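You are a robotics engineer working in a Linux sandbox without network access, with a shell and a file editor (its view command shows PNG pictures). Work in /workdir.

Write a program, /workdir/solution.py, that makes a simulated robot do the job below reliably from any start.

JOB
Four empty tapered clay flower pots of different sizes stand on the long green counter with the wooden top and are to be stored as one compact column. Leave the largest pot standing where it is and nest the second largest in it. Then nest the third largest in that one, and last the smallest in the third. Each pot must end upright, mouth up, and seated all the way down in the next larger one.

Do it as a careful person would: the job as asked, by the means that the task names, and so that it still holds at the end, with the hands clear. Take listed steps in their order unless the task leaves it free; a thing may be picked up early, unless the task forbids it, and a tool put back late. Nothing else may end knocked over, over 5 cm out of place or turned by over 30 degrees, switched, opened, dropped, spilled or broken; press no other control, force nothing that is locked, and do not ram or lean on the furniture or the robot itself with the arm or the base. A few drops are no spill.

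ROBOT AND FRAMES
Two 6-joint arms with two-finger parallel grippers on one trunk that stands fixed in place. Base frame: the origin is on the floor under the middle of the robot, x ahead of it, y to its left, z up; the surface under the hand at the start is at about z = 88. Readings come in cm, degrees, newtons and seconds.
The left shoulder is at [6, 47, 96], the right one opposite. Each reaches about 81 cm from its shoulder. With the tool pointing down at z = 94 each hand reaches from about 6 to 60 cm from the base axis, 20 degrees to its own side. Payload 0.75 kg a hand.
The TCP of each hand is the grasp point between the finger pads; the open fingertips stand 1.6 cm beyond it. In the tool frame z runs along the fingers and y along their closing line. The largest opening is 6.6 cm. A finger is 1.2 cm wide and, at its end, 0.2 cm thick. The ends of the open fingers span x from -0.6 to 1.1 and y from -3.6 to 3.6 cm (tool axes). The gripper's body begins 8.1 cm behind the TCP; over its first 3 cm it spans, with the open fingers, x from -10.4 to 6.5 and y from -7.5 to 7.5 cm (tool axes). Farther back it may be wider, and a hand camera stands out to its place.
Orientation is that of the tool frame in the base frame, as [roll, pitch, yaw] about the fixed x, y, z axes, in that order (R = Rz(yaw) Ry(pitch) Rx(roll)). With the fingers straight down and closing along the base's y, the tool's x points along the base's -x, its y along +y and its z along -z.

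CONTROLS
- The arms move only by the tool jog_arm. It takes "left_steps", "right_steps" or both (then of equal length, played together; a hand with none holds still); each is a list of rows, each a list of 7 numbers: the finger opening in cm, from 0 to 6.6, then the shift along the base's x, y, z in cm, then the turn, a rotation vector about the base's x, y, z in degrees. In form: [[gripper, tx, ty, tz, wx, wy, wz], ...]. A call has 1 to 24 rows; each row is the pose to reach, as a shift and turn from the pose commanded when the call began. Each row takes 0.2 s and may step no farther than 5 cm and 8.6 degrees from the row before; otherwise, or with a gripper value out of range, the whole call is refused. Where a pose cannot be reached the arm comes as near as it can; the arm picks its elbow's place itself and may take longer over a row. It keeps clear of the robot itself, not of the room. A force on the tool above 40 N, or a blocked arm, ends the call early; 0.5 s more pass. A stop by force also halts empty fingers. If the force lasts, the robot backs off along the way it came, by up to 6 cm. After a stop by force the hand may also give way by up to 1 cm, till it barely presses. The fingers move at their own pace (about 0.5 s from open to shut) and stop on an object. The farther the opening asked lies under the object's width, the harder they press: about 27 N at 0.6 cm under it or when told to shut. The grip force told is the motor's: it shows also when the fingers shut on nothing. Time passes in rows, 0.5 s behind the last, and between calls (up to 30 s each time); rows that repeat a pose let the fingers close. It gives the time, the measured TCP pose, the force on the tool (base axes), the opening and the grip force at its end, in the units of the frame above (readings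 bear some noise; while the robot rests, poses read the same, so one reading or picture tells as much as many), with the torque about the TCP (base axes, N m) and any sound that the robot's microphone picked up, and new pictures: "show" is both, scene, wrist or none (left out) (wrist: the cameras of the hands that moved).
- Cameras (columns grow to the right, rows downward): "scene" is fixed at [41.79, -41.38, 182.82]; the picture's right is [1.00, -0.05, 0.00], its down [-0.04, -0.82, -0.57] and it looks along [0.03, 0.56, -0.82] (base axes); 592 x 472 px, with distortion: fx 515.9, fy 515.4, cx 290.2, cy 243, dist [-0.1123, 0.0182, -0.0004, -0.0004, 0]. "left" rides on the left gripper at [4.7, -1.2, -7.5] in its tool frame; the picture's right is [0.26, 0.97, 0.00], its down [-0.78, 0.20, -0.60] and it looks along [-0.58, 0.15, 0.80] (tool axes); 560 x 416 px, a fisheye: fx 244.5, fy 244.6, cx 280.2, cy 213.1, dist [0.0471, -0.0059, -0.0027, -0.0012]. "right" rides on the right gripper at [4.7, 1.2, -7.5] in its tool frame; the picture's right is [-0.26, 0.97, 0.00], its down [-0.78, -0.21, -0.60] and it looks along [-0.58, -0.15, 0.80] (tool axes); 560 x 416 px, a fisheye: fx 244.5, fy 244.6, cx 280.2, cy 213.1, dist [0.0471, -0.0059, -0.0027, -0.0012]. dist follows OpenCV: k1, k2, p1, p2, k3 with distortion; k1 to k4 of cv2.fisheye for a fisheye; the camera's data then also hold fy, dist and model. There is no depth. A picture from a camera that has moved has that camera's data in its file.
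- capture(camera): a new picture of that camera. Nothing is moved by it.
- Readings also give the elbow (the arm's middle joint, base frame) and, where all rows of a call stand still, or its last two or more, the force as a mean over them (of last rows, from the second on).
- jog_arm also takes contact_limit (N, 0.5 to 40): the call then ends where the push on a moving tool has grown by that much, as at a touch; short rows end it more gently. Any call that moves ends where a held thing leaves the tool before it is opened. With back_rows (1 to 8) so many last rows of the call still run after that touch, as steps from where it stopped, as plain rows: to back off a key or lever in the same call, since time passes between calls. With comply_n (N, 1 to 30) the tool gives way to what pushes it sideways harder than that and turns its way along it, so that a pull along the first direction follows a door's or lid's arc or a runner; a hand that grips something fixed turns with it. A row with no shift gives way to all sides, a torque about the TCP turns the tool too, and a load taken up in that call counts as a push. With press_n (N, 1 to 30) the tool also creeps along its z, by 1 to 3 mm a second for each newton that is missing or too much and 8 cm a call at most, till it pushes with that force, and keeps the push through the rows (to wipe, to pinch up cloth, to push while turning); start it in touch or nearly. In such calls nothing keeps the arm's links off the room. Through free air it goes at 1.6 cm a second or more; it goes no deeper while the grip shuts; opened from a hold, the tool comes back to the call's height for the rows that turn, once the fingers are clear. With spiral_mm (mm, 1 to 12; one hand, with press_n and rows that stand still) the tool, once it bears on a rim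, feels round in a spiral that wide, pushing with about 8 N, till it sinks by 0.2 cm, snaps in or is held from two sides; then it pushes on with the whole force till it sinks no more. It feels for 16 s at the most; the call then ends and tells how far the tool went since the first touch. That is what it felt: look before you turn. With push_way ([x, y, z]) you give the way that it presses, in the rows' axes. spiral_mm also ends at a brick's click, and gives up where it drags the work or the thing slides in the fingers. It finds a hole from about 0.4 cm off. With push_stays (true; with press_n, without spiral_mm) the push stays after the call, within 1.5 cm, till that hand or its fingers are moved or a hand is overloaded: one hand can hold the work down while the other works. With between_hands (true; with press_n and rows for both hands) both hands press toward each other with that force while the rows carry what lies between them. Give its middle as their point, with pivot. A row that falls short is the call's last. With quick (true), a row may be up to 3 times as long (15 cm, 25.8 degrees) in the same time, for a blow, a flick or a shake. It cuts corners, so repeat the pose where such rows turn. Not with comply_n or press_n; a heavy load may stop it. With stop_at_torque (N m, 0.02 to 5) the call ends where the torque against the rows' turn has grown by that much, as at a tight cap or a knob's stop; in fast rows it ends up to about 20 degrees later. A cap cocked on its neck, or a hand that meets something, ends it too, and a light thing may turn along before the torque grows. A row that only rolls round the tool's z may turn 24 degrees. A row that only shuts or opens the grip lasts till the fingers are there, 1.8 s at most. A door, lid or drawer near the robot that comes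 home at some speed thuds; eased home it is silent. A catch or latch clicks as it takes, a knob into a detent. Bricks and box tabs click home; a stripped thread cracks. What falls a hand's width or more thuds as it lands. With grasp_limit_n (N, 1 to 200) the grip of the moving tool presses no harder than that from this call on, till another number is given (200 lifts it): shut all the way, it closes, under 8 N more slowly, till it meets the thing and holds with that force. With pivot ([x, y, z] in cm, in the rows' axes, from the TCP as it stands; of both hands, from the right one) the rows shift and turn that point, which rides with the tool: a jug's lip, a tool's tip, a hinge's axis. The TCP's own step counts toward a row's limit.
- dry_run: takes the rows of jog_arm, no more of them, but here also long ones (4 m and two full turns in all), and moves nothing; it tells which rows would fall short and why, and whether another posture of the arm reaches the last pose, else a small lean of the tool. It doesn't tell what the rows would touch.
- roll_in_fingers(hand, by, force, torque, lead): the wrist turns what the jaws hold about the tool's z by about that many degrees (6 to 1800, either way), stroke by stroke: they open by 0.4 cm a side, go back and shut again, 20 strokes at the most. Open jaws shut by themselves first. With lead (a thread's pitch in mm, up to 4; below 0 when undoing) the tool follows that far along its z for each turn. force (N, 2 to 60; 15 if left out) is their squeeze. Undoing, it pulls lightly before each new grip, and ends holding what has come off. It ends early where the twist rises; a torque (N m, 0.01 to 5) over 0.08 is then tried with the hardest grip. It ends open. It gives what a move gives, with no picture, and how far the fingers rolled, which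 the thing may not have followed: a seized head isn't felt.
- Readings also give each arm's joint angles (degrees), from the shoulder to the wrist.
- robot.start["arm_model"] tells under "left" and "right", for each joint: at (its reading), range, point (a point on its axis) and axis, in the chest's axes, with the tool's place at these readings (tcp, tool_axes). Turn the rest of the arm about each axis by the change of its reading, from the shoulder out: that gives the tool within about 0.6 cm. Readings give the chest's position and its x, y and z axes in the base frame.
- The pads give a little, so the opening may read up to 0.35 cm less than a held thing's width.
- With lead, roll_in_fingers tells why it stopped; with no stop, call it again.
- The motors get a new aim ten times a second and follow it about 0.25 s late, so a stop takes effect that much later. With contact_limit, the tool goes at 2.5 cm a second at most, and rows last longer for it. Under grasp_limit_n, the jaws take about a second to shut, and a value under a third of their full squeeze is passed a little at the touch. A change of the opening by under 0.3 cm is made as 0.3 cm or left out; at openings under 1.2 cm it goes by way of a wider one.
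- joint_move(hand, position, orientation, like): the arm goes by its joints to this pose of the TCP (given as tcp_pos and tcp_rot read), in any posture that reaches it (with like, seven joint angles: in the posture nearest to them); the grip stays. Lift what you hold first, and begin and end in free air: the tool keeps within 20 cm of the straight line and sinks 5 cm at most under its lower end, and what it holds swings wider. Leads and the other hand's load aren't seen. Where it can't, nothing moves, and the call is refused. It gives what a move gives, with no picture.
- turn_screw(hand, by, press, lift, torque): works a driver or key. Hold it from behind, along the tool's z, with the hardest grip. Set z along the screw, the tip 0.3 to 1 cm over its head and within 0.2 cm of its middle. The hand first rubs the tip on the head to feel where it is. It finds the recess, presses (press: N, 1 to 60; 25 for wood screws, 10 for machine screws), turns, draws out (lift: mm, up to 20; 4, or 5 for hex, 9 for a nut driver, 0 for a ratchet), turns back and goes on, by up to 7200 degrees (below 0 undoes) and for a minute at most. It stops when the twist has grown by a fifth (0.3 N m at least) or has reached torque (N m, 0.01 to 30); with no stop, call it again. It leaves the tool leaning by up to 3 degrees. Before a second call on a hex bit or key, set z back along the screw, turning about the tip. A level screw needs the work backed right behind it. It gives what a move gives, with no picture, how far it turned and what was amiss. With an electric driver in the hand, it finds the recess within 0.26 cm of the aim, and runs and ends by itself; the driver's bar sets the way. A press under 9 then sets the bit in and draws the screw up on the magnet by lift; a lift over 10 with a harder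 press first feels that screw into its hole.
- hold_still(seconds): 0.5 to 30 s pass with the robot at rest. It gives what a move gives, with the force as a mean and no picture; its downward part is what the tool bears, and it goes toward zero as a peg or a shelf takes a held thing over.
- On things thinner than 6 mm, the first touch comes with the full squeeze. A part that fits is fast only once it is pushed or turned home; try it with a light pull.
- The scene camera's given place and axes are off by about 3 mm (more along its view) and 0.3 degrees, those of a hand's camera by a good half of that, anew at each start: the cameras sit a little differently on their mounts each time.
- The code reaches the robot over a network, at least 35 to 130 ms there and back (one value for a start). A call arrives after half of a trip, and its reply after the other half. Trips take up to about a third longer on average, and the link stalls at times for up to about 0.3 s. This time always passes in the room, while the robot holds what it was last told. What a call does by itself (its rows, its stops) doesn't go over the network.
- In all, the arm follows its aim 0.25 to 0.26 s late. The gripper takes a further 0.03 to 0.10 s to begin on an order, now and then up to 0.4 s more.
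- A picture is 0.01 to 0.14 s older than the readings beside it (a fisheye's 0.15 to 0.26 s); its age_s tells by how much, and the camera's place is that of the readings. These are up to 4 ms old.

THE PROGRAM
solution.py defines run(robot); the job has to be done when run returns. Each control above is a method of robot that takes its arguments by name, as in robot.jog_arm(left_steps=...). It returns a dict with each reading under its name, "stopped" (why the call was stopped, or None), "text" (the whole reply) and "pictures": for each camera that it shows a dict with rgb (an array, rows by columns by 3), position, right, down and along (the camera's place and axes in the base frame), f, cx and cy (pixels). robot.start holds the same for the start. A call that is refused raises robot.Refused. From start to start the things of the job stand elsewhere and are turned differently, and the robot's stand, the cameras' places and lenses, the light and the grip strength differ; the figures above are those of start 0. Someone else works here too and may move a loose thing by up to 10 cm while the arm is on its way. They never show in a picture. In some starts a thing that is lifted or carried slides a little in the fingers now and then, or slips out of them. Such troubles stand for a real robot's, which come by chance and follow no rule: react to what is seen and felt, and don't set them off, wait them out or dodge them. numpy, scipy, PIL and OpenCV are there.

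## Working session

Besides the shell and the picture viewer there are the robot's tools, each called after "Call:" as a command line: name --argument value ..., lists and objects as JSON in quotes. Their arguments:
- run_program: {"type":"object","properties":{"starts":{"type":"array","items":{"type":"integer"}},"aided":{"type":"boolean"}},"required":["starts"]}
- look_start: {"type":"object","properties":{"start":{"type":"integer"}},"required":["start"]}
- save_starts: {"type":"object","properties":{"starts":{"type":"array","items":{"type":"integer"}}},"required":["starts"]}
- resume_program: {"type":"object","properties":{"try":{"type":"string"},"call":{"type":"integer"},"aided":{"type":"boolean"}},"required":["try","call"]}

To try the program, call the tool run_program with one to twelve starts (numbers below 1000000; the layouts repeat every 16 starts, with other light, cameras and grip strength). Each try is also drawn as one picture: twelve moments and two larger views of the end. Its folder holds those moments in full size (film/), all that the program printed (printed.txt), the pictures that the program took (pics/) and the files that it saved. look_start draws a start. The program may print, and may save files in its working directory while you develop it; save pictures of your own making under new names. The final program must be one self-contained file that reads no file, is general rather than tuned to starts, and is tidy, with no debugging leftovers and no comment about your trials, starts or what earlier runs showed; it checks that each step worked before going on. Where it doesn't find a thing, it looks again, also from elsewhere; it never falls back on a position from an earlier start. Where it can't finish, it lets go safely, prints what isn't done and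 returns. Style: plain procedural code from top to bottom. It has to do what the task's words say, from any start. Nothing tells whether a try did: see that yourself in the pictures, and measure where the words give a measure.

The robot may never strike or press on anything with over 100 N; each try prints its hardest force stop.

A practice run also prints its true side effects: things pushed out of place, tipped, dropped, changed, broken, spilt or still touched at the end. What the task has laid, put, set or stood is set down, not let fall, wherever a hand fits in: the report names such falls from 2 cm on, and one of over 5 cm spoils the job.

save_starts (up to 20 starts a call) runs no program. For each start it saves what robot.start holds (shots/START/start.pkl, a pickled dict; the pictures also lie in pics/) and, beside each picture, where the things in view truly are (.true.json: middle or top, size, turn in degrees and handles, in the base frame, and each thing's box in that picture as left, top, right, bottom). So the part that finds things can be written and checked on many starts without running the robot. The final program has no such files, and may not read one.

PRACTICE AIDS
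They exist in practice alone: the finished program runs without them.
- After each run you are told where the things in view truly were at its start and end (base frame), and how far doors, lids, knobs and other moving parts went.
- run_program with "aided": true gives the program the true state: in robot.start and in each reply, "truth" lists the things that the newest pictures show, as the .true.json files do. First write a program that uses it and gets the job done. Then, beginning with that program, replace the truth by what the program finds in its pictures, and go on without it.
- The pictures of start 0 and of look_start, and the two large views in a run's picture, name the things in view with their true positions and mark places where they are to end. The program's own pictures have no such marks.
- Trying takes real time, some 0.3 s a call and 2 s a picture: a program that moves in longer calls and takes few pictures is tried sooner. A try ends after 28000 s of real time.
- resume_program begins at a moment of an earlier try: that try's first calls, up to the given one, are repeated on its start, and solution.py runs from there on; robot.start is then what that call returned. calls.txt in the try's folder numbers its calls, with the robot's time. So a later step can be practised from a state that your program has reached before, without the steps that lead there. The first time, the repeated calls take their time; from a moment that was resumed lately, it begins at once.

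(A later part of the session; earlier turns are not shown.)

```bash
cd /workdir; ls; ls src dev runs; wc -l src/*; cat src/a_head.py src/b_vision.py
```

```text
build.py
dev
pics
runs
shots
solution.py
src
start0
tmp
dev:
col.py
data.py
depth.py
ed.py
explore_lib.py
geo.py
kin.py
lg.py
mont.py
prof.py
rect.py
t_m.py
t_mill.py
t_mill2.py
t_mill3.py
t_plan.py
t_scene.py
t_tr.py
t_tr2.py
t_w.py
tr.sh
track.py
vis.py
x_debug.py
x_mill.py

runs:
002_start0
003_start0
004_start8
005_start1
005_start23
005_start8
007_start0
007_start10
007_start13
007_start15
007_start2
007_start26
007_start3
007_start4
007_start5
007_start6
007_start7
007_start9
008_start0
008_start8
009_start0
009_start13
009_start3
009_start8

src:
a_head.py
b_vision.py
c_mill.py
d_arm.py
e_plan.py
f_steps.py
  124 src/a_head.py
  251 src/b_vision.py
   62 src/c_mill.py
  102 src/d_arm.py
  150 src/e_plan.py
  248 src/f_steps.py
  937 total
"""Nest four clay flower pots into one column, largest first.

Each pot is pinched by its collar, with the hand tilted as far as the arm's reach asks for, and is
guided into the largest pot by the hand's own camera. Lengths are in cm and angles in degrees.
A pot is a dict of its diameter ("size"), the middle of its mouth ("mouth") and its "axis".
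A pose is a pair of the TCP's position and the tool's rotation matrix.
"""
import cv2
import numpy as np
from scipy.ndimage import map_coordinates
from scipy.spatial.transform import Rotation

UP = np.array([0.0, 0.0, 1.0])
COUNTER = 88.0
HANDS = ("left", "right")

# The pots: diameters, and the other measures as shares of the diameter.
SIZES = (11.0, 9.0, 7.0, 6.0)
HEIGHT, COLLAR, SHOULDER_WIDTH, FOOT_WIDTH = 0.9, 0.172, 0.915, 0.63
WALL = 0.5
SEATED_RIM = {11.0: 97.9, 9.0: 97.65, 7.0: 96.8, 6.0: 97.8}

# The grip: how deep the fingertips reach below the rim, and the stations (back, lift) on the way there.
PINCH_DEPTH = {9.0: 1.0, 7.0: 0.85, 6.0: 0.9}
APPROACH = ((7, 5), (0, 3.2), (0, 0))
WIDE, READY, LOOSE, SHUT = 6.6, 3.0, 1.3, 0.0

# The coffee mill on the wall, as upright cylinders round its crank's pivot: x, y, radius, bottom, top.
CRANK_HEIGHT = 109.5
MILL = np.array([[-7.5, -7.5, 1.6, 108, 111], [-5, -7, 1.6, 108, 111], [-4, -3.5, 1.6, 108.5, 110.5], [-3.5, 0, 1.6, 108.3, 110.7],
                 [2, 0, 3.6, 103.5, 114], [8, 0, 3.6, 106, 113], [2.2, 0, 5.3, 113, 126], [113, 0, 100, 0, 200]])

# The arms: shoulders, links, and the play that friction gives each joint to either side.
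SHOULDER = {"left": np.array([6.0, 47.0, 96.0]), "right": np.array([6.0, -47.0, 96.0])}
UPPER_ARM, FOREARM, HAND_LENGTH = 30.58, 30.0, 19.97
PARKING = {"left": np.array([28.0, 45.0, 114.0]), "right": np.array([28.0, -47.0, 114.0])}
FULL_STRETCH = 57.0
JOINT_RANGE = np.array([[-120, 120], [-60, 78], [0, 150], [-165, 165], [12, 122], [-165, 165]])
PLAY = np.array([0.13, 1.1, 0.38, 0.05, 0.2, 0.08])

# A finger, slice by slice along the tool's z: z, x from and to, y from and to beyond half the opening.
FINGERTIP = np.array([0.4, 0.0, 1.6])
FINGER = np.array([[1.7, -0.2, 1.0, -0.05, 0.15], [0.0, -0.8, 1.4, 0.1, 0.85], [-2.0, -1.6, 1.9, 0.25, 1.65],
                   [-3.6, -2.2, 2.3, 0.35, 2.3], [-4.5, -2.6, 3.1, 0.4, 2.5], [-5.5, -3.0, 3.6, 0.4, 2.6],
                   [-7.0, -3.0, 3.6, 0.4, 2.6]])

# The hand as spheres in the tool's frame: x, y, z, radius.
HAND = np.array([[0.3, -1.8, 0.9, 0.7], [0.3, 1.8, 0.9, 0.7], [0.2, -2.2, -1.5, 1.4], [0.2, 2.2, -1.5, 1.4],
                 [0.2, -2.6, -4.5, 2.2], [0.2, 2.6, -4.5, 2.2], [0, -5, -9.5, 2.8], [0, 0, -9.5, 2.8], [0, 5, -9.5, 2.8],
                 [4.9, 0, -8, 1.9], [-1, 0, -13, 4], [-1, 0, -17, 3.5], [0, 0, -21, 4], [-9.3, 0, -11.5, 3.5]])


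# ---------------------------------------------------------------- geometry

def unit(v):
    return v / (np.linalg.norm(v, axis=-1, keepdims=True) + 1e-12)


def level(v):
    return v * [1.0, 1.0, 0.0]


def gap(a, b):
    """Horizontal distance."""
    return float(np.linalg.norm(level(a - b)))


def turn(vector):
    return Rotation.from_rotvec(vector, degrees=True).as_matrix()


def turn_between(start, end):
    return Rotation.from_matrix(end @ start.T).as_rotvec(degrees=True)


def angle(a, b):
    return float(np.degrees(np.arctan2(np.linalg.norm(np.cross(a, b)), a @ b)))


def align(a, b):
    """The smallest rotation that takes direction a to direction b."""
    return turn(unit(np.cross(a, b)) * angle(a, b))


def across(axis):
    """Two directions at right angles to the axis and to each other."""
    first = unit(np.cross(axis, np.eye(3)[np.argmin(np.abs(axis))]))
    return first, np.cross(axis, first)


def grid(*ranges):
    return np.stack(np.meshgrid(*ranges, indexing="ij"), -1).reshape(-1, len(ranges))


def span(reach, step):
    count = int(round(reach / step))
    return np.arange(-count, count + 1) * step


def make_pot(size, mouth, axis=UP):
    return {"size": size, "mouth": np.array(mouth, float), "axis": np.array(axis, float)}


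def standing(size, place):
    return make_pot(size, [place[0], place[1], COUNTER + HEIGHT * size])


def ring(pot, width, depth, count=24):
    """Points round a pot; width and depth are shares of its diameter."""
    first, second = across(pot["axis"])
    phase = np.linspace(0, 2 * np.pi, count, endpoint=False)[:, None]
    spokes = np.cos(phase) * first + np.sin(phase) * second
    return pot["mouth"] + pot["size"] * (width / 2 * spokes - depth * pot["axis"])




def carried(pot, pose):
    """A pot that is given in the tool's frame, in the base frame."""
    return make_pot(pot["size"], pose[0] + pose[1] @ pot["mouth"], pose[1] @ pot["axis"])


def in_tool(pot, pose):
    return make_pot(pot["size"], (pot["mouth"] - pose[0]) @ pose[1], pot["axis"] @ pose[1])
# ---------------------------------------------------------------- pictures

def project(view, points):
    x, y, z = np.moveaxis((points - view["eye"]) @ view["axes"].T, -1, 0)
    k = view["dist"]
    radius = np.hypot(x, y) + 1e-9
    off_axis = np.arctan2(radius, z)
    if view["model"] == "fisheye":
        t = np.minimum(off_axis, 1.6)
        scale = t * (1 + k[0] * t ** 2 + k[1] * t ** 4 + k[2] * t ** 6 + k[3] * t ** 8) / radius
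    else:
        t = np.tan(np.minimum(off_axis, 0.85))
        scale = t * (1 + k[0] * t ** 2 + k[1] * t ** 4 + k[4] * t ** 6) / radius
    return np.stack([view["f"] * scale * x + view["cx"], view["fy"] * scale * y + view["cy"]], -1)


def sample(image, pixels, order=1):
    return map_coordinates(image, [pixels[..., 1], pixels[..., 0]], order=order, cval=0.0)


def paint(mask, view, points, value=0):
    hull = cv2.convexHull(np.round(project(view, points)).astype(np.int32))
    cv2.fillConvexPoly(mask, hull, value)


def paint_pot(mask, view, pot, value=0):
    paint(mask, view, np.vstack([ring(pot, 1, 0), ring(pot, 1, COLLAR)]), value)
    paint(mask, view, np.vstack([ring(pot, SHOULDER_WIDTH, COLLAR), ring(pot, FOOT_WIDTH, HEIGHT)]), value)


def open_to(view, in_front=()):
    """The part of a picture that neither the fingers nor the given pots cover."""
    mask = view["open"].copy()
    for pot in in_front:
        paint_pot(mask, view, pot)
    return cv2.erode(mask, np.ones((5, 5), np.uint8), borderValue=0).astype(np.float32)


def make_view(shot, pose=None, read_pose=None, opening=None):
    """Colour maps and camera of a picture. A hand's camera is carried from the read pose to the given one."""
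    view = {key: shot[key] for key in ("f", "fy", "cx", "cy", "dist", "model")}
    left, _, right = np.linalg.svd(np.array([shot["right"], shot["down"], shot["along"]], float))
    view["axes"], view["eye"] = left @ right, np.array(shot["position"], float)
    rgb = cv2.GaussianBlur(shot["rgb"].astype(np.float32), (0, 0), 0.8)
    view["open"] = np.ones(rgb.shape[:2], np.uint8)
    if pose is not None:
        correction = pose[1] @ read_pose[1].T
        view["eye"] = pose[0] + correction @ (view["eye"] - read_pose[0])
        view["axes"] = view["axes"] @ correction.T
        rows, columns = np.indices(rgb.shape[:2])
        view["open"][np.hypot(columns - view["cx"], rows - view["cy"]) > 1.12 * view["f"]] = 0
        for side in (-1, 1):
            slices = [np.array([[x, side * (opening / 2 + y), s[0]] for x in np.linspace(s[1], s[2], 7)
                                for y in np.linspace(s[3], s[4], 4)]) for s in FINGER]
            for near, far in zip(slices, slices[1:]):
                paint(view["open"], view, pose[0] + np.vstack([near, far]) @ pose[1].T)
    logs = np.log(rgb + 3)
    view["light"] = logs.mean(2)
    view["red"] = logs @ np.float32([1.0, -1.64, 0.6])
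    view["tint"] = logs[..., 0] - logs[..., 2]
    view["warm"] = np.clip((view["tint"] - 0.35) / 0.2, 0, 1)
    top = project(view, grid(np.arange(28, 80, 1.5), np.arange(-50, 40, 1.5), [COUNTER]))
    top = top[sample(view["warm"] * view["open"], top, 0) > 0.9]
    wood = np.percentile(sample(view["red"], top, 0), 45) if len(top) > 30 else np.median(view["red"])
    view["clay"] = np.clip((view["red"] - wood - 0.03) / 0.11, 0, 1) * view["warm"]
    return view


# ---------------------------------------------------------------- pots in pictures

def cone_outline(eye, mouths, axes, top, bottom, count):
    """Outline of cone sections seen from the eye; top and bottom are (radius, depth below the mouth).

    Gives points, a step along the outline at each, and which of them belong to the outline.
    """
    to_eye = eye - mouths
    rise = np.sum(to_eye * axes, -1, keepdims=True)
    aside = to_eye - rise * axes
    toward, sideways = unit(aside)[:, None], np.cross(axes, unit(aside))[:, None]
    slope = (top[0] - bottom[0]) / (bottom[1] - top[1])
    edge = np.arccos(np.clip((top[0] + slope * (rise + top[1])) / (np.linalg.norm(aside, axis=-1, keepdims=True) + 1e-9), -1, 1))
    round_about = np.linspace(-np.pi, np.pi, count, endpoint=False) + 0 * edge
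    down = (np.arange(max(2, int(count * (bottom[1] - top[1]) / (2 * np.pi * top[0])))) + 0.5)
    down = down / len(down) + 0 * edge
    phase = np.hstack([round_about, round_about[:, ::2], edge + 0 * down, -edge + 0 * down])
    share = np.hstack([0 * round_about, 0 * round_about[:, ::2] + 1, down, down])
    facing = np.abs(phase) < edge
    on_top, on_bottom = share == 0, share == 1
    seen = np.where(on_top, facing != (rise > -top[1]),
                    np.where(on_bottom, facing != (rise < -bottom[1]), (edge > 0.25) & (edge < 2.9)))
    spokes = np.cos(phase)[..., None] * toward + np.sin(phase)[..., None] * sideways
    radius, depth = (top[i] + share * (bottom[i] - top[i]) for i in (0, 1))
    points = mouths[:, None] + radius[..., None] * spokes - depth[..., None] * axes[:, None]
    along = np.where((on_top | on_bottom)[..., None], np.cross(axes[:, None], spokes), axes[:, None] + slope * spokes)
    return points, along, seen


def score_poses(view, size, mouths, axes, slack, mask):
    """How well the clay colour ends at the outline of a pot at each of many poses: at best 1."""
    axes = np.broadcast_to(axes, mouths.shape)
    points, along, seen = cone_outline(view["eye"], mouths, axes, (0.505 * size, 0.03 * size),
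                                       (FOOT_WIDTH / 2 * size, HEIGHT * size), 20)
    outward = unit(np.cross(along, points - view["eye"]))
    outward *= np.sign(np.sum(outward * (points - (mouths - 0.4 * size * axes)[:, None]), -1, keepdims=True))
    inner, outer = project(view, points - slack * outward), project(view, points + slack * outward)
    usable = seen * sample(mask, inner, 0) * sample(mask, outer, 0)
    inside = sample(view["clay"], inner)
    fit = inside - sample(view["clay"], outer) - 0.3 * (1 - inside)
    return (fit * usable).sum(1) / (0.65 * usable.sum(1) + 0.35 * seen.sum(1))


def pot_edges(view, pot, rim_only):
    """Points on a pot's visible edges, their outward normals in the picture, and which lie on the rim's top."""
    size, mouth, axis = pot["size"], pot["mouth"], pot["axis"]
    to_eye = view["eye"] - mouth
    rise = to_eye @ axis
    count = int(np.clip(0.45 * view["f"] * size / np.linalg.norm(to_eye), 28, 64))
    points, along, rim_top = [], [], []
    if not rim_only:
        collar = (size / 2, 0.0), (size / 2, COLLAR * size)
        body = (SHOULDER_WIDTH / 2 * size, COLLAR * size), (FOOT_WIDTH / 2 * size, HEIGHT * size)
        for part, other in ((collar, body), (body, collar)):
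            spots, steps, seen = (a[0] for a in cone_outline(view["eye"], mouth[None], axis[None], *part, count))
            rays = spots - view["eye"]
            for share in np.linspace(0, 1, 5):
                radius, depth = (other[0][i] + share * (other[1][i] - other[0][i]) for i in (0, 1))
                crossing = rays * ((-depth - rise) / (rays @ axis + 1e-9))[:, None] + to_eye + depth * axis
                seen = seen & (np.linalg.norm(crossing, axis=1) > radius)
            points.append(spots[seen])
            along.append(steps[seen])
            rim_top.append(np.zeros(seen.sum()))
    if rise > 0.15 * size:
        for width, side in ((1 - 2 * WALL / size, -1), (1, 1))[:1 + rim_only]:
            spots = ring(pot, width, 0, count)
            spokes = unit(spots - mouth)
            seen = rim_only | (spokes @ unit(to_eye) > -0.5 * unit(to_eye) @ axis + 0.45 * (1 - unit(to_eye) @ axis))
            points.append(spots[seen])
            along.append(np.cross(axis, spokes[seen]))
            rim_top.append(np.full(seen.sum(), side))
    if not points:
        return np.zeros((0, 3)), np.zeros((0, 2)), np.zeros(0)
    points, along, rim_top = np.vstack(points), np.vstack(along), np.hstack(rim_top)
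    pixels = project(view, points)
    normals = unit(project(view, points + 0.01 * along) - pixels)[:, ::-1] * [1, -1]
    inward = np.where(rim_top[:, None] == 0, mouth - 0.3 * size * axis, mouth) - points
    normals *= -np.sign(np.sum(normals * (project(view, points + 0.01 * inward) - pixels), 1, keepdims=True))
    return points, normals, rim_top


def find_edges(view, mask, pixels, normals, rim_top, reach):
    """For each outline point the offset of the best edge along its normal, and that edge's strength."""
    offsets = np.arange(-reach - 1.5, reach + 1.6, 0.5)
    lines = pixels[:, None] + offsets[:, None] * normals[:, None]
    red, light, clay = (sample(view[name], lines) for name in ("red", "light", "clay"))
    red, light = red[:, :-6] - red[:, 6:], light[:, 1:-5] - light[:, 5:-1]
    outline = (0.7 * np.tanh(red / 0.14) + 0.55 * np.tanh(np.abs(light) / 0.25)) * (0.4 + 0.6 * clay[:, :-6])
    strength = np.where(rim_top[:, None] == 0, outline, np.tanh(rim_top[:, None] * light / 0.4))
    visible = sample(mask, lines, 0)
    visible = visible[:, :-6] * visible[:, 6:]
    offsets = offsets[3:-3]
    best = np.argmax(strength * visible * (1 - 0.35 * (offsets / reach) ** 2), 1)
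    usable = visible[:, len(offsets) // 2] > 0
    return offsets[best], np.clip(strength[np.arange(len(best)), best], 0, 1) * usable, usable


def fit_pot(view, start, prior, spread, mask, reaches, rim_only=False):
    """Fit a pot's edges to a picture, held to the prior by spread (cm across, cm up, degrees of lean).

    The result also tells the share of its visible edges that were found ("match") and their number ("support").
    """
    pot = make_pot(start["size"], start["mouth"], start["axis"])
    stiffness = 1 / np.array([spread[0], spread[0], spread[1], spread[2], spread[2]])
    for reach in reaches:
        points, normals, rim_top = pot_edges(view, pot, rim_only)
        if len(points) < 8:
            return dict(pot, match=0.0, support=0.0)
        pixels = project(view, points)
        offsets, strength, usable = find_edges(view, mask, pixels, normals, rim_top, reach)
        tolerance = 1.0 + 0.006 * pot["size"] * view["f"] / np.linalg.norm(points - view["eye"], axis=1)
        pivots = np.array(across(pot["axis"]))
        motions = [np.broadcast_to(e, points.shape) for e in np.eye(3)]
        motions += [np.radians(np.cross(pivot, points - pot["mouth"])) for pivot in pivots]
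        slopes = np.stack([np.sum((project(view, points + 0.01 * m) - pixels) * normals, 1) / 0.01 for m in motions], 1)
        pull = np.r_[prior["mouth"] - pot["mouth"], pivots @ np.degrees(np.cross(pot["axis"], prior["axis"]))]
        step = np.zeros(5)
        for width in (reach, reach / 2, reach / 4, reach / 4):
            weights = 0.5 * strength / (1 + ((offsets - slopes @ step) / np.maximum(width, tolerance)) ** 2) ** 2
            step = np.linalg.solve((slopes.T * weights) @ slopes + np.diag(stiffness ** 2),
                                   (slopes.T * weights) @ offsets + stiffness ** 2 * pull)
        pot["mouth"], pot["axis"] = pot["mouth"] + step[:3], turn(step[3:] @ pivots) @ pot["axis"]
    found = np.minimum(strength / 0.45, 1) * (np.abs(offsets - slopes @ step) < tolerance)
    return dict(pot, match=float(found.sum() / max(usable.sum(), 1)), support=float(found.sum()))


def peaks(scores, places, apart, count):
    """Indices of the best scores whose places lie apart."""
    scores, chosen = scores.copy(), []
    for _ in range(count):
        chosen.append(int(np.argmax(scores)))
        scores[np.linalg.norm(places - places[chosen[-1]], axis=1) < apart] = -9
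    return chosen


def refit(view, pot, doubt, lean, mask, rim_only=False):
    """The best fit of a pot that is expected at a pose, give or take doubt (cm across and up) and lean (degrees)."""
    starts = [pot]
    if not rim_only:
        mouths = pot["mouth"] + grid(span(doubt[0], doubt[0] / 7), span(doubt[0], doubt[0] / 7), span(doubt[1], doubt[1] / 2))
        scores = score_poses(view, pot["size"], mouths, pot["axis"], 0.25 + doubt[0] / 14, mask)
        starts += [dict(pot, mouth=mouths[index]) for index in peaks(scores, mouths, doubt[0] / 3, 3)]
    best = dict(pot, match=0.0, support=0.0)
    dice = np.random.default_rng(0)
    for trial in range(14):
        if trial >= len(starts):
            if best["match"] > 0.8:
                break
            base = best if trial % 2 else pot
            starts.append(make_pot(pot["size"], base["mouth"] + 0.3 * dice.normal(size=3) * np.minimum([doubt[0], doubt[0], doubt[1]], 1.5),
                                   turn(0.7 * lean * dice.normal(size=3)) @ base["axis"]))
        fit = fit_pot(view, starts[trial], pot, (doubt[0] / 2, doubt[1] / 2, lean / 2), mask, (10, 7, 5, 4, 4, 4), rim_only)
        if fit["match"] * fit["support"] > best["match"] * best["support"]:
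            best = fit
    return best


def standing_pots(view, sizes, in_front=()):
    """Search the whole counter for standing pots; gives those that are found, by size."""
    places = grid(np.arange(22, 86, 0.8), np.arange(-54, 40, 0.8))
    mask = open_to(view, in_front)
    fits = []
    for size in SIZES:
        mouths = np.c_[places, np.full(len(places), COUNTER + HEIGHT * size)]
        core = project(view, mouths - 0.3 * size * UP)
        mouths = mouths[sample(cv2.blur(view["clay"] * mask, (9, 9)), core, 0) > 0.15]
        if len(mouths):
            scores = score_poses(view, size, mouths, UP, 0.55, mask)
            for index in peaks(scores, mouths, 3.0, 5):
                if scores[index] > 0.2:
                    guess = make_pot(size, mouths[index])
                    loose = (2.0, 0.3, 1.0) if view["model"] != "fisheye" else (3.0, 1.2, 3.0)
                    pot = fit_pot(view, guess, guess, loose, mask, (3, 2, 2, 2))
                    colour = score_poses(view, size, pot["mouth"][None], pot["axis"], 0.35, mask)[0]
                    fits.append(dict(pot, score=colour + 0.5 * pot["match"]))
    found = {}
    for pot in sorted(fits, key=lambda p: -p["score"]):
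        apart = all(gap(pot["mouth"], other["mouth"]) > 0.45 * (pot["size"] + other["size"]) for other in found.values())
        if pot["score"] > 0.75 and apart and pot["size"] not in found:
            found[pot["size"]] = pot
    return {size: pot for size, pot in found.items() if size in sizes}
```

```bash
cd /workdir; cat src/c_mill.py src/d_arm.py src/e_plan.py
```

```text
# ---------------------------------------------------------------- the coffee mill and its glass

def contrast(view, colour, full, high, low, places):
    """How much a colour map is higher at some points of a thing than at others, for many places of it: at best 1.

    A place is x, y and the turn (a rotation vector) by which the camera's view is off.
    """
    mask, values = open_to(view), []
    for offsets in (high, low):
        points = offsets + level(places[:, :3])[:, None]
        pixels = project(view, points + np.cross(np.radians(places[:, None, 2:]), points - view["eye"]))
        values.append((sample(view[colour], pixels), sample(mask, pixels, 0)))
    usable = values[0][1] * values[1][1]
    return (np.tanh((values[0][0] - values[1][0]) / full) * usable).sum(1) / (0.6 * usable.sum(1) + 0.4 * len(high))


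def score_mill(view, places, slack):
    """Match the edges of the mill's dark body, bright hub, wooden knob and board, and the foot of the wall."""
    def disc(x, y, radius):
        return [x, y, CRANK_HEIGHT] + radius * np.array([[0, np.cos(a), np.sin(a)] for a in np.arange(12) * np.pi / 6])

    def board(grow):
        return np.vstack([grid([13.3], [-6.4 - grow, 6.4 + grow], np.arange(92, 114, 3.0)), grid([13.3], span(4, 2), [90.2 - grow])])

    def wall(rise):
        return grid([14.3], span(20, 4), [COUNTER + rise])

    near = 0.6 * slack
    return (contrast(view, "light", 0.7, disc(-1, 0, 3.3 + near), disc(-1, 0, 3.3 - near), places)
            + contrast(view, "light", 0.7, disc(-4.9, 0, 1 - near), disc(-4.9, 0, 1 + near), places) / 2
            + contrast(view, "tint", 0.4, disc(-7.4, -7.5, 1.4 - near), disc(-7.4, -7.5, 1.4 + near), places)
            + contrast(view, "tint", 0.4, board(-slack), board(slack), places) * 1.5
            + contrast(view, "tint", 0.4, wall(-slack), wall(slack), places)) / 5


def find_mill(view):
    """The place of the wall mill, with the turn by which the view is off, and how well it matches."""
    places = grid(np.arange(62, 90, 4.0), np.arange(-55, 5, 1.2), [0], span(6, 1.5), [0])
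    scores = score_mill(view, places, 1.5)
    dice = np.random.default_rng(0)
    for slack, spread in ((1.3, 1.0), (1.1, 0.8), (0.9, 0.5), (0.7, 0.35), (0.6, 0.25), (0.5, 0.15), (0.4, 0.1), (0.4, 0.05)):
        best = places[np.argsort(-scores)[:12]]
        steps = spread * dice.normal(size=(1800, 5)) * [3, 0.8, 2.5, 1.2, 3]
        steps[:, 1] -= np.radians(steps[:, 4]) * (best[0, 0] - view["eye"][0])
        steps[:, 1] += steps[:, 0] * (best[0, 1] - view["eye"][1]) / (best[0, 0] - view["eye"][0])
        places = np.vstack([best, np.tile(best, (150, 1)) + steps])
        scores = score_mill(view, places, slack) - 0.0005 * np.sum(places[:, 2:] ** 2, 1)
    return places[np.argmax(scores)], scores.max()


def find_glass(view, mill):
    """The place under the mill where a glass dulls the wood's colour."""
    toward = unit(level(view["eye"] - mill[:3]))
    sides = np.cross(UP, toward) * np.array([[-1], [1]] * 3)
    spokes = np.vstack([sides, unit(toward + 0.6 * sides[:2]), toward])
    rise = np.array([1, 1, 3, 3, 5, 5, 0, 0, 0])[:, None]
    middles, radii, slack = (COUNTER + rise) * UP, 2.9 + 0.11 * rise, np.where(rise > 0, 0.6, 1.2)
    places = mill + grid(span(9, 0.5), span(10, 0.5), [0], [0], [0])
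    scores = contrast(view, "tint", 0.5, middles + (radii + slack) * spokes, middles + (radii - slack) * spokes, places)
    return places[np.argmax(scores)], scores.max()


# ---------------------------------------------------------------- the arms

def joints_of(hand, position, rotation):
    """Waist, shoulder, elbow, roll, pitch and spin for one pose or many, and the wrist's distance from the shoulder."""
    wrist = position - HAND_LENGTH * rotation[..., 2] - SHOULDER[hand]
    stretch = np.linalg.norm(wrist, axis=-1)
    elbow = np.arccos(np.clip((stretch ** 2 - UPPER_ARM ** 2 - FOREARM ** 2) / (2 * UPPER_ARM * FOREARM), -1, 1))
    waist = np.arctan2(wrist[..., 1], wrist[..., 0])
    shoulder = np.arccos(wrist[..., 2] / stretch) - np.arctan2(FOREARM * np.sin(elbow), UPPER_ARM + FOREARM * np.cos(elbow))
    forearm = Rotation.from_euler("ZY", np.stack([waist, shoulder + elbow], -1))
    wrist_joints = (forearm.inv() * Rotation.from_matrix(rotation)).as_euler("ZYZ")
    return np.degrees(np.concatenate([np.stack([waist, shoulder, elbow], -1), wrist_joints], -1)), stretch


def pose_of(hand, joints):
    upper_arm = Rotation.from_euler("ZY", joints[:2], degrees=True)
    forearm = upper_arm * Rotation.from_euler("Y", joints[2], degrees=True)
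    tool = (forearm * Rotation.from_euler("ZYZ", joints[3:], degrees=True)).as_matrix()
    return SHOULDER[hand] + upper_arm.apply(UPPER_ARM * UP) + forearm.apply(FOREARM * UP) + HAND_LENGTH * tool[:, 2], tool


def read_pose(state, hand):
    reading = state["reading"]
    return (np.array(reading[hand + "_tcp_pos"], float),
            Rotation.from_euler("xyz", reading[hand + "_tcp_rot"], degrees=True).as_matrix())


def hand_pose(state, hand):
    """The read pose, corrected by the lean that the hand's camera has shown."""
    position, rotation = read_pose(state, hand)
    return position, rotation @ state["lean"][hand]


def shifted(pose, shift):
    return pose[0] + shift, pose[1]


def subdivide(poses, longest, widest):
    fine = [poses[0]]
    for start, end in zip(poses, poses[1:]):
        shift, spin = end[0] - start[0], turn_between(start[1], end[1])
        count = int(max(1, np.ceil(np.linalg.norm(shift) / longest), np.ceil(np.linalg.norm(spin) / widest)))
        fine += [(start[0] + share * shift, turn(share * spin) @ start[1]) for share in np.arange(1, count + 1) / count]
    return fine


def drive(state, hand, path, step=2.5):
    """Take a hand through some poses; tells whether nothing stopped it.

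    Each joint's aim leads by the play that its friction gives it, and falls back once the hand is there.
    """
    poses = [read_pose(state, hand)] + [(position, rotation @ state["lean"][hand].T) for position, rotation in path]
    poses = subdivide(poses, step, 5.0)
    joints = [joints_of(hand, *pose)[0] for pose in poses]
    aims, lead = [poses[0]], np.zeros(6)
    for before, after in zip(joints, joints[1:]):
        lead = np.clip(lead + 8 * (after - before), -PLAY, PLAY)
        aims.append(pose_of(hand, after + lead))
    aims = subdivide(aims + [aims[-1]] * 3 + [poses[-1]], 4.8, 8.3)
    for first in range(0, len(aims) - 1, 24):
        origin = aims[first]
        rows = [[state["opening"][hand], *(position - origin[0]).tolist(), *turn_between(origin[1], rotation).tolist()]
                for position, rotation in aims[first + 1:first + 25]]
        state["reading"] = state["robot"].jog_arm(**{hand + "_steps": rows})
        if state["reading"]["stopped"] or "out of reach" in state["reading"]["text"]:
            return False
    return True


def reach(state, hand, path, within=0.3, step=2.5):
    """Drive along a path and correct what the readings show of the rest; tells whether the hand is there."""
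    for _ in range(3):
        if not drive(state, hand, path, step):
            return False
        path, (position, rotation) = path[-1:], hand_pose(state, hand)
        miss = np.linalg.norm(position - path[0][0])
        if miss < within and np.linalg.norm(turn_between(rotation, path[0][1])) < 2:
            break
    return miss < within + 0.7


def set_fingers(state, hand, opening):
    state["opening"][hand] = opening
    state["reading"] = state["robot"].jog_arm(**{hand + "_steps": [[opening, 0, 0, 0, 0, 0, 0]] * 3})


def hand_view(state, hand):
    shot = state["robot"].capture(camera=hand)["pictures"][hand]
    return make_view(shot, hand_pose(state, hand), read_pose(state, hand), state["reading"][hand + "_opening"])


def scene_view(state):
    return make_view(state["robot"].capture(camera="scene")["pictures"]["scene"])


def tilted(heading, tilt, axis=UP):
    """The tool's rotation that points down the axis, tilted toward the heading, with the fingers closing across both."""
    along = heading * np.sin(np.radians(tilt)) - axis * np.cos(np.radians(tilt))
    closing = np.cross(axis, heading)
    return np.stack([np.cross(closing, along), closing, along], -1)


# ---------------------------------------------------------------- planning

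def obstacles(state, leave_out=()):
    """What stands about, as upright cylinders: x, y, radius, bottom, top."""
    rows = list(state["fixtures"])
    for size, pot in state["pots"].items():
        if size not in leave_out:
            hull = np.vstack([ring(pot, 1, 0), ring(pot, FOOT_WIDTH, HEIGHT)])
            middle = hull.mean(0)
            rows.append([*middle[:2], np.linalg.norm(level(hull - middle), axis=1).max(), 0, hull[:, 2].max()])
    return np.array(rows).reshape(-1, 5)


def clearance(positions, rotations, cylinders, held=None):
    """The least distance of the hand, and of the pot in it, from the cylinders, for many poses."""
    spheres = HAND
    if held is not None:
        spheres = np.vstack([HAND] + [[*(held["mouth"] - depth * held["size"] * held["axis"]), radius * held["size"]]
                                      for depth, radius in ((0.15, 0.52), (0.55, 0.42))])
    middles = (positions[..., None, :] + spheres[:, :3] @ np.swapaxes(rotations, -1, -2))[..., None, :]
    aside = np.linalg.norm(middles[..., :2] - cylinders[:, :2], axis=-1) - cylinders[:, 2]
    above = np.maximum(middles[..., 2] - cylinders[:, 4], cylinders[:, 3] - middles[..., 2])
    distance = np.hypot(np.maximum(aside, 0), np.maximum(above, 0)) + np.minimum(np.maximum(aside, above), 0)
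    return (distance - spheres[:, 3:]).min((-1, -2), initial=99)


def strain(hand, positions, rotations):
    """A cost for poses that stretch the arm out or bring a joint near its end."""
    joints, stretch = joints_of(hand, positions.reshape(-1, 3), rotations.reshape(-1, 3, 3))
    beyond = np.maximum(np.maximum(JOINT_RANGE[:, 0] - joints, joints - JOINT_RANGE[:, 1]), 0).sum(1)
    cost = 100 * np.maximum(stretch - FULL_STRETCH, 0) + 0.3 * np.maximum(stretch - 54.5, 0) ** 2 + 10 * beyond
    return (cost + (joints[:, 3] / 50) ** 2).reshape(positions.shape[:-1])


def crowding(distance):
    return 1.5 * np.maximum(3.5 - distance, 0) ** 2 + 40 * np.maximum(0.7 - distance, 0)


def pinched(size, tilt, side):
    """The pot in the tool's frame when its collar is pinched on one side of it with the tool so tilted."""
    heading, depth = np.eye(3)[0], PINCH_DEPTH[size]
    rotation = tilted(heading, tilt)
    tip = side * (size - WALL) / 2 * rotation[:, 1] + depth * (np.tan(np.radians(tilt)) / 2 * heading - UP)
    return in_tool(make_pot(size, np.zeros(3)), (tip - rotation @ FINGERTIP, rotation))


def holding(held, pot, heading):
    """The pose that puts a held pot where the given one is, with the tool tilted toward the heading."""
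    own = unit(UP - held["axis"] * held["axis"][2])
    heading = unit(heading - pot["axis"] * (heading @ pot["axis"]))
    rotation = np.stack([heading, np.cross(pot["axis"], heading), pot["axis"]], 1) @ np.stack([own, np.cross(held["axis"], own), held["axis"]])
    return pot["mouth"] - rotation @ held["mouth"], rotation


def withdrawn(pose, back, lift):
    """A pose drawn back against the tool's tilt, and lifted."""
    return shifted(pose, lift * UP - back * unit(level(pose[1][:, 2])))


def best_heading(hand, held, pot, stations, cylinders):
    """The cost and the heading at which a hand best holds a pot at its place and at the stations (back, lift) before it."""
    first, second = across(pot["axis"])
    headings = [np.cos(phase) * first + np.sin(phase) * second for phase in np.radians(np.arange(0, 360, 4))]
    if pot["axis"][2] > 0.8:
        headings = [heading for heading in headings if heading @ unit(level(pot["mouth"] - SHOULDER[hand])) > 0.4]
    poses = [holding(held, pot, heading) for heading in headings]
    positions = np.array([[withdrawn(pose, *station)[0] for station in stations] for pose in poses])
    rotations = np.array([[rotation] * len(stations) for _, rotation in poses])
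    costs = strain(hand, positions, rotations).max(1) + crowding(clearance(positions, rotations, cylinders).min(1))
    costs += 40 * np.maximum(1 - clearance(positions, rotations, np.array([[0, 0, 999, 0, COUNTER]])).min(1), 0)
    return costs.min(), headings[np.argmin(costs)]


def goal_of(state, size):
    """Where a pot is to end in the column."""
    return make_pot(size, level(state["pots"][SIZES[0]]["mouth"] + state["off_centre"]) + SEATED_RIM[size] * UP)


def entry(size):
    """The stations of a pot that goes into the column: with its foot over the rim, and near its seat."""
    return (0, SEATED_RIM[SIZES[0]] + 1.3 + HEIGHT * size - SEATED_RIM[size]), (0, 1)


def best_move(state, pot, goal, nesting):
    """The hand, grip and headings that best take a pot to a goal, with their cost."""
    size, moves = pot["size"], []
    around_pot, around_goal = obstacles(state, [size]), obstacles(state, [size, SIZES[0]] if nesting else [size])
    for hand in HANDS:
        if max(gap(pot["mouth"], SHOULDER[hand]), gap(goal["mouth"], SHOULDER[hand])) > 79:
            continue
        for tilt in range(24, 72, 3):
            for side in (-1, 1):
                held = pinched(size, tilt, side)
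                pick_cost, pick_heading = best_heading(hand, held, pot, APPROACH, around_pot)
                put_cost, put_heading = best_heading(hand, held, goal, entry(size) if nesting else APPROACH, around_goal)
                tilt_cost = 0.35 * tilt + 3 * max(tilt - 54, 0) if nesting else 0.15 * tilt
                moves.append({"cost": pick_cost + put_cost + tilt_cost, "hand": hand, "held": held, "side": side, "tilt": tilt,
                              "pick_heading": pick_heading, "put_heading": put_heading, "goal": goal, "nesting": nesting})
    return min(moves, key=lambda move: move["cost"], default={"cost": np.inf})


def plan_move(state, size):
    """The next move of a pot: into the column, or to a free place from which that goes better."""
    pot, goal = state["pots"][size], goal_of(state, size)
    move = best_move(state, pot, goal, True) if pot["axis"][2] > 0.8 else {"cost": np.inf}
    if move["cost"] < 26:
        return move
    places = grid(np.arange(32, 57, 2.0), np.arange(-24, 17, 2.0), [COUNTER])
    cylinders = obstacles(state, [size])
    room = (np.linalg.norm(places[:, None, :2] - cylinders[:, :2], axis=-1) - cylinders[:, 2]).min(1) - size / 2
    placer = min(HANDS, key=lambda hand: gap(goal["mouth"], SHOULDER[hand]))
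    far = [np.maximum(np.linalg.norm(level(places - SHOULDER[hand]), axis=1) - (62 if hand == placer else 68), 0) for hand in HANDS]
    merit = np.minimum(room, 8) - sum(far) - 0.1 * np.linalg.norm(level(places - pot["mouth"]), axis=1)
    best = move["cost"]
    for index in peaks(merit, places, 6.0, 3):
        stop = standing(size, places[index])
        first = best_move(state, pot, stop, False)
        cost = first["cost"] + best_move(state, stop, goal, True)["cost"] + 3 + crowding(room[index] - 1)
        if cost < best:
            best, move = cost, first
    return move if move["cost"] < 90 else None


def travel(state, hand, goal, held=None):
    """Take a hand to a pose by a way that keeps clear of things, and low if it carries a pot."""
    start, cylinders = hand_pose(state, hand), obstacles(state)
    spin, lowest = turn_between(start[1], goal[1]), min(start[0][2], goal[0][2])
    dice, best = np.random.default_rng(0), start[0] + np.outer([1 / 3, 2 / 3], goal[0] - start[0])
    shares = np.arange(1, 9)[:, None] / 8
    for spread in (9, 5, 2):
        vias = best + spread * dice.normal(size=(150, 2, 3)) * dice.random((150, 1, 1))
        vias[0] = best
        if spread == 9:
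            vias[1:7] = [[start[0] + lift * UP, level(goal[0]) + (start[0][2] + lift) * UP] for lift in range(2, 14, 2)]
        vias[..., 2] = np.maximum(vias[..., 2], lowest)
        corners = np.concatenate([np.tile(start[0], (150, 1, 1)), vias, np.tile(goal[0], (150, 1, 1))], 1)
        positions = (corners[:, :-1, None] + shares * np.diff(corners, axis=1)[:, :, None]).reshape(150, -1, 3)
        steps = np.repeat(np.linalg.norm(np.diff(corners, axis=1), axis=-1) + 0.01, 8, 1) / 8
        progress = np.cumsum(steps, 1) / steps.sum(1, keepdims=True)
        rotations = turn(progress.reshape(-1, 1) * spin).reshape(150, -1, 3, 3) @ start[1]
        distance = clearance(positions, rotations, cylinders, held)
        height = 0 if held is None else 0.25 * (positions[..., 2] - lowest)
        costs = ((1 + height + crowding(distance) + 0.3 * strain(hand, positions, rotations)) * steps).sum(1)
        index = np.argmin(costs)
        best = vias[index]
    if distance[index].min() < min(clearance(*start, cylinders, held) - 0.3, 0):
        return False
    return reach(state, hand, [(positions[index, k], rotations[index, k]) for k in (7, 15, 23)], 0.8, 3.0 if held is None else 2.0)
```

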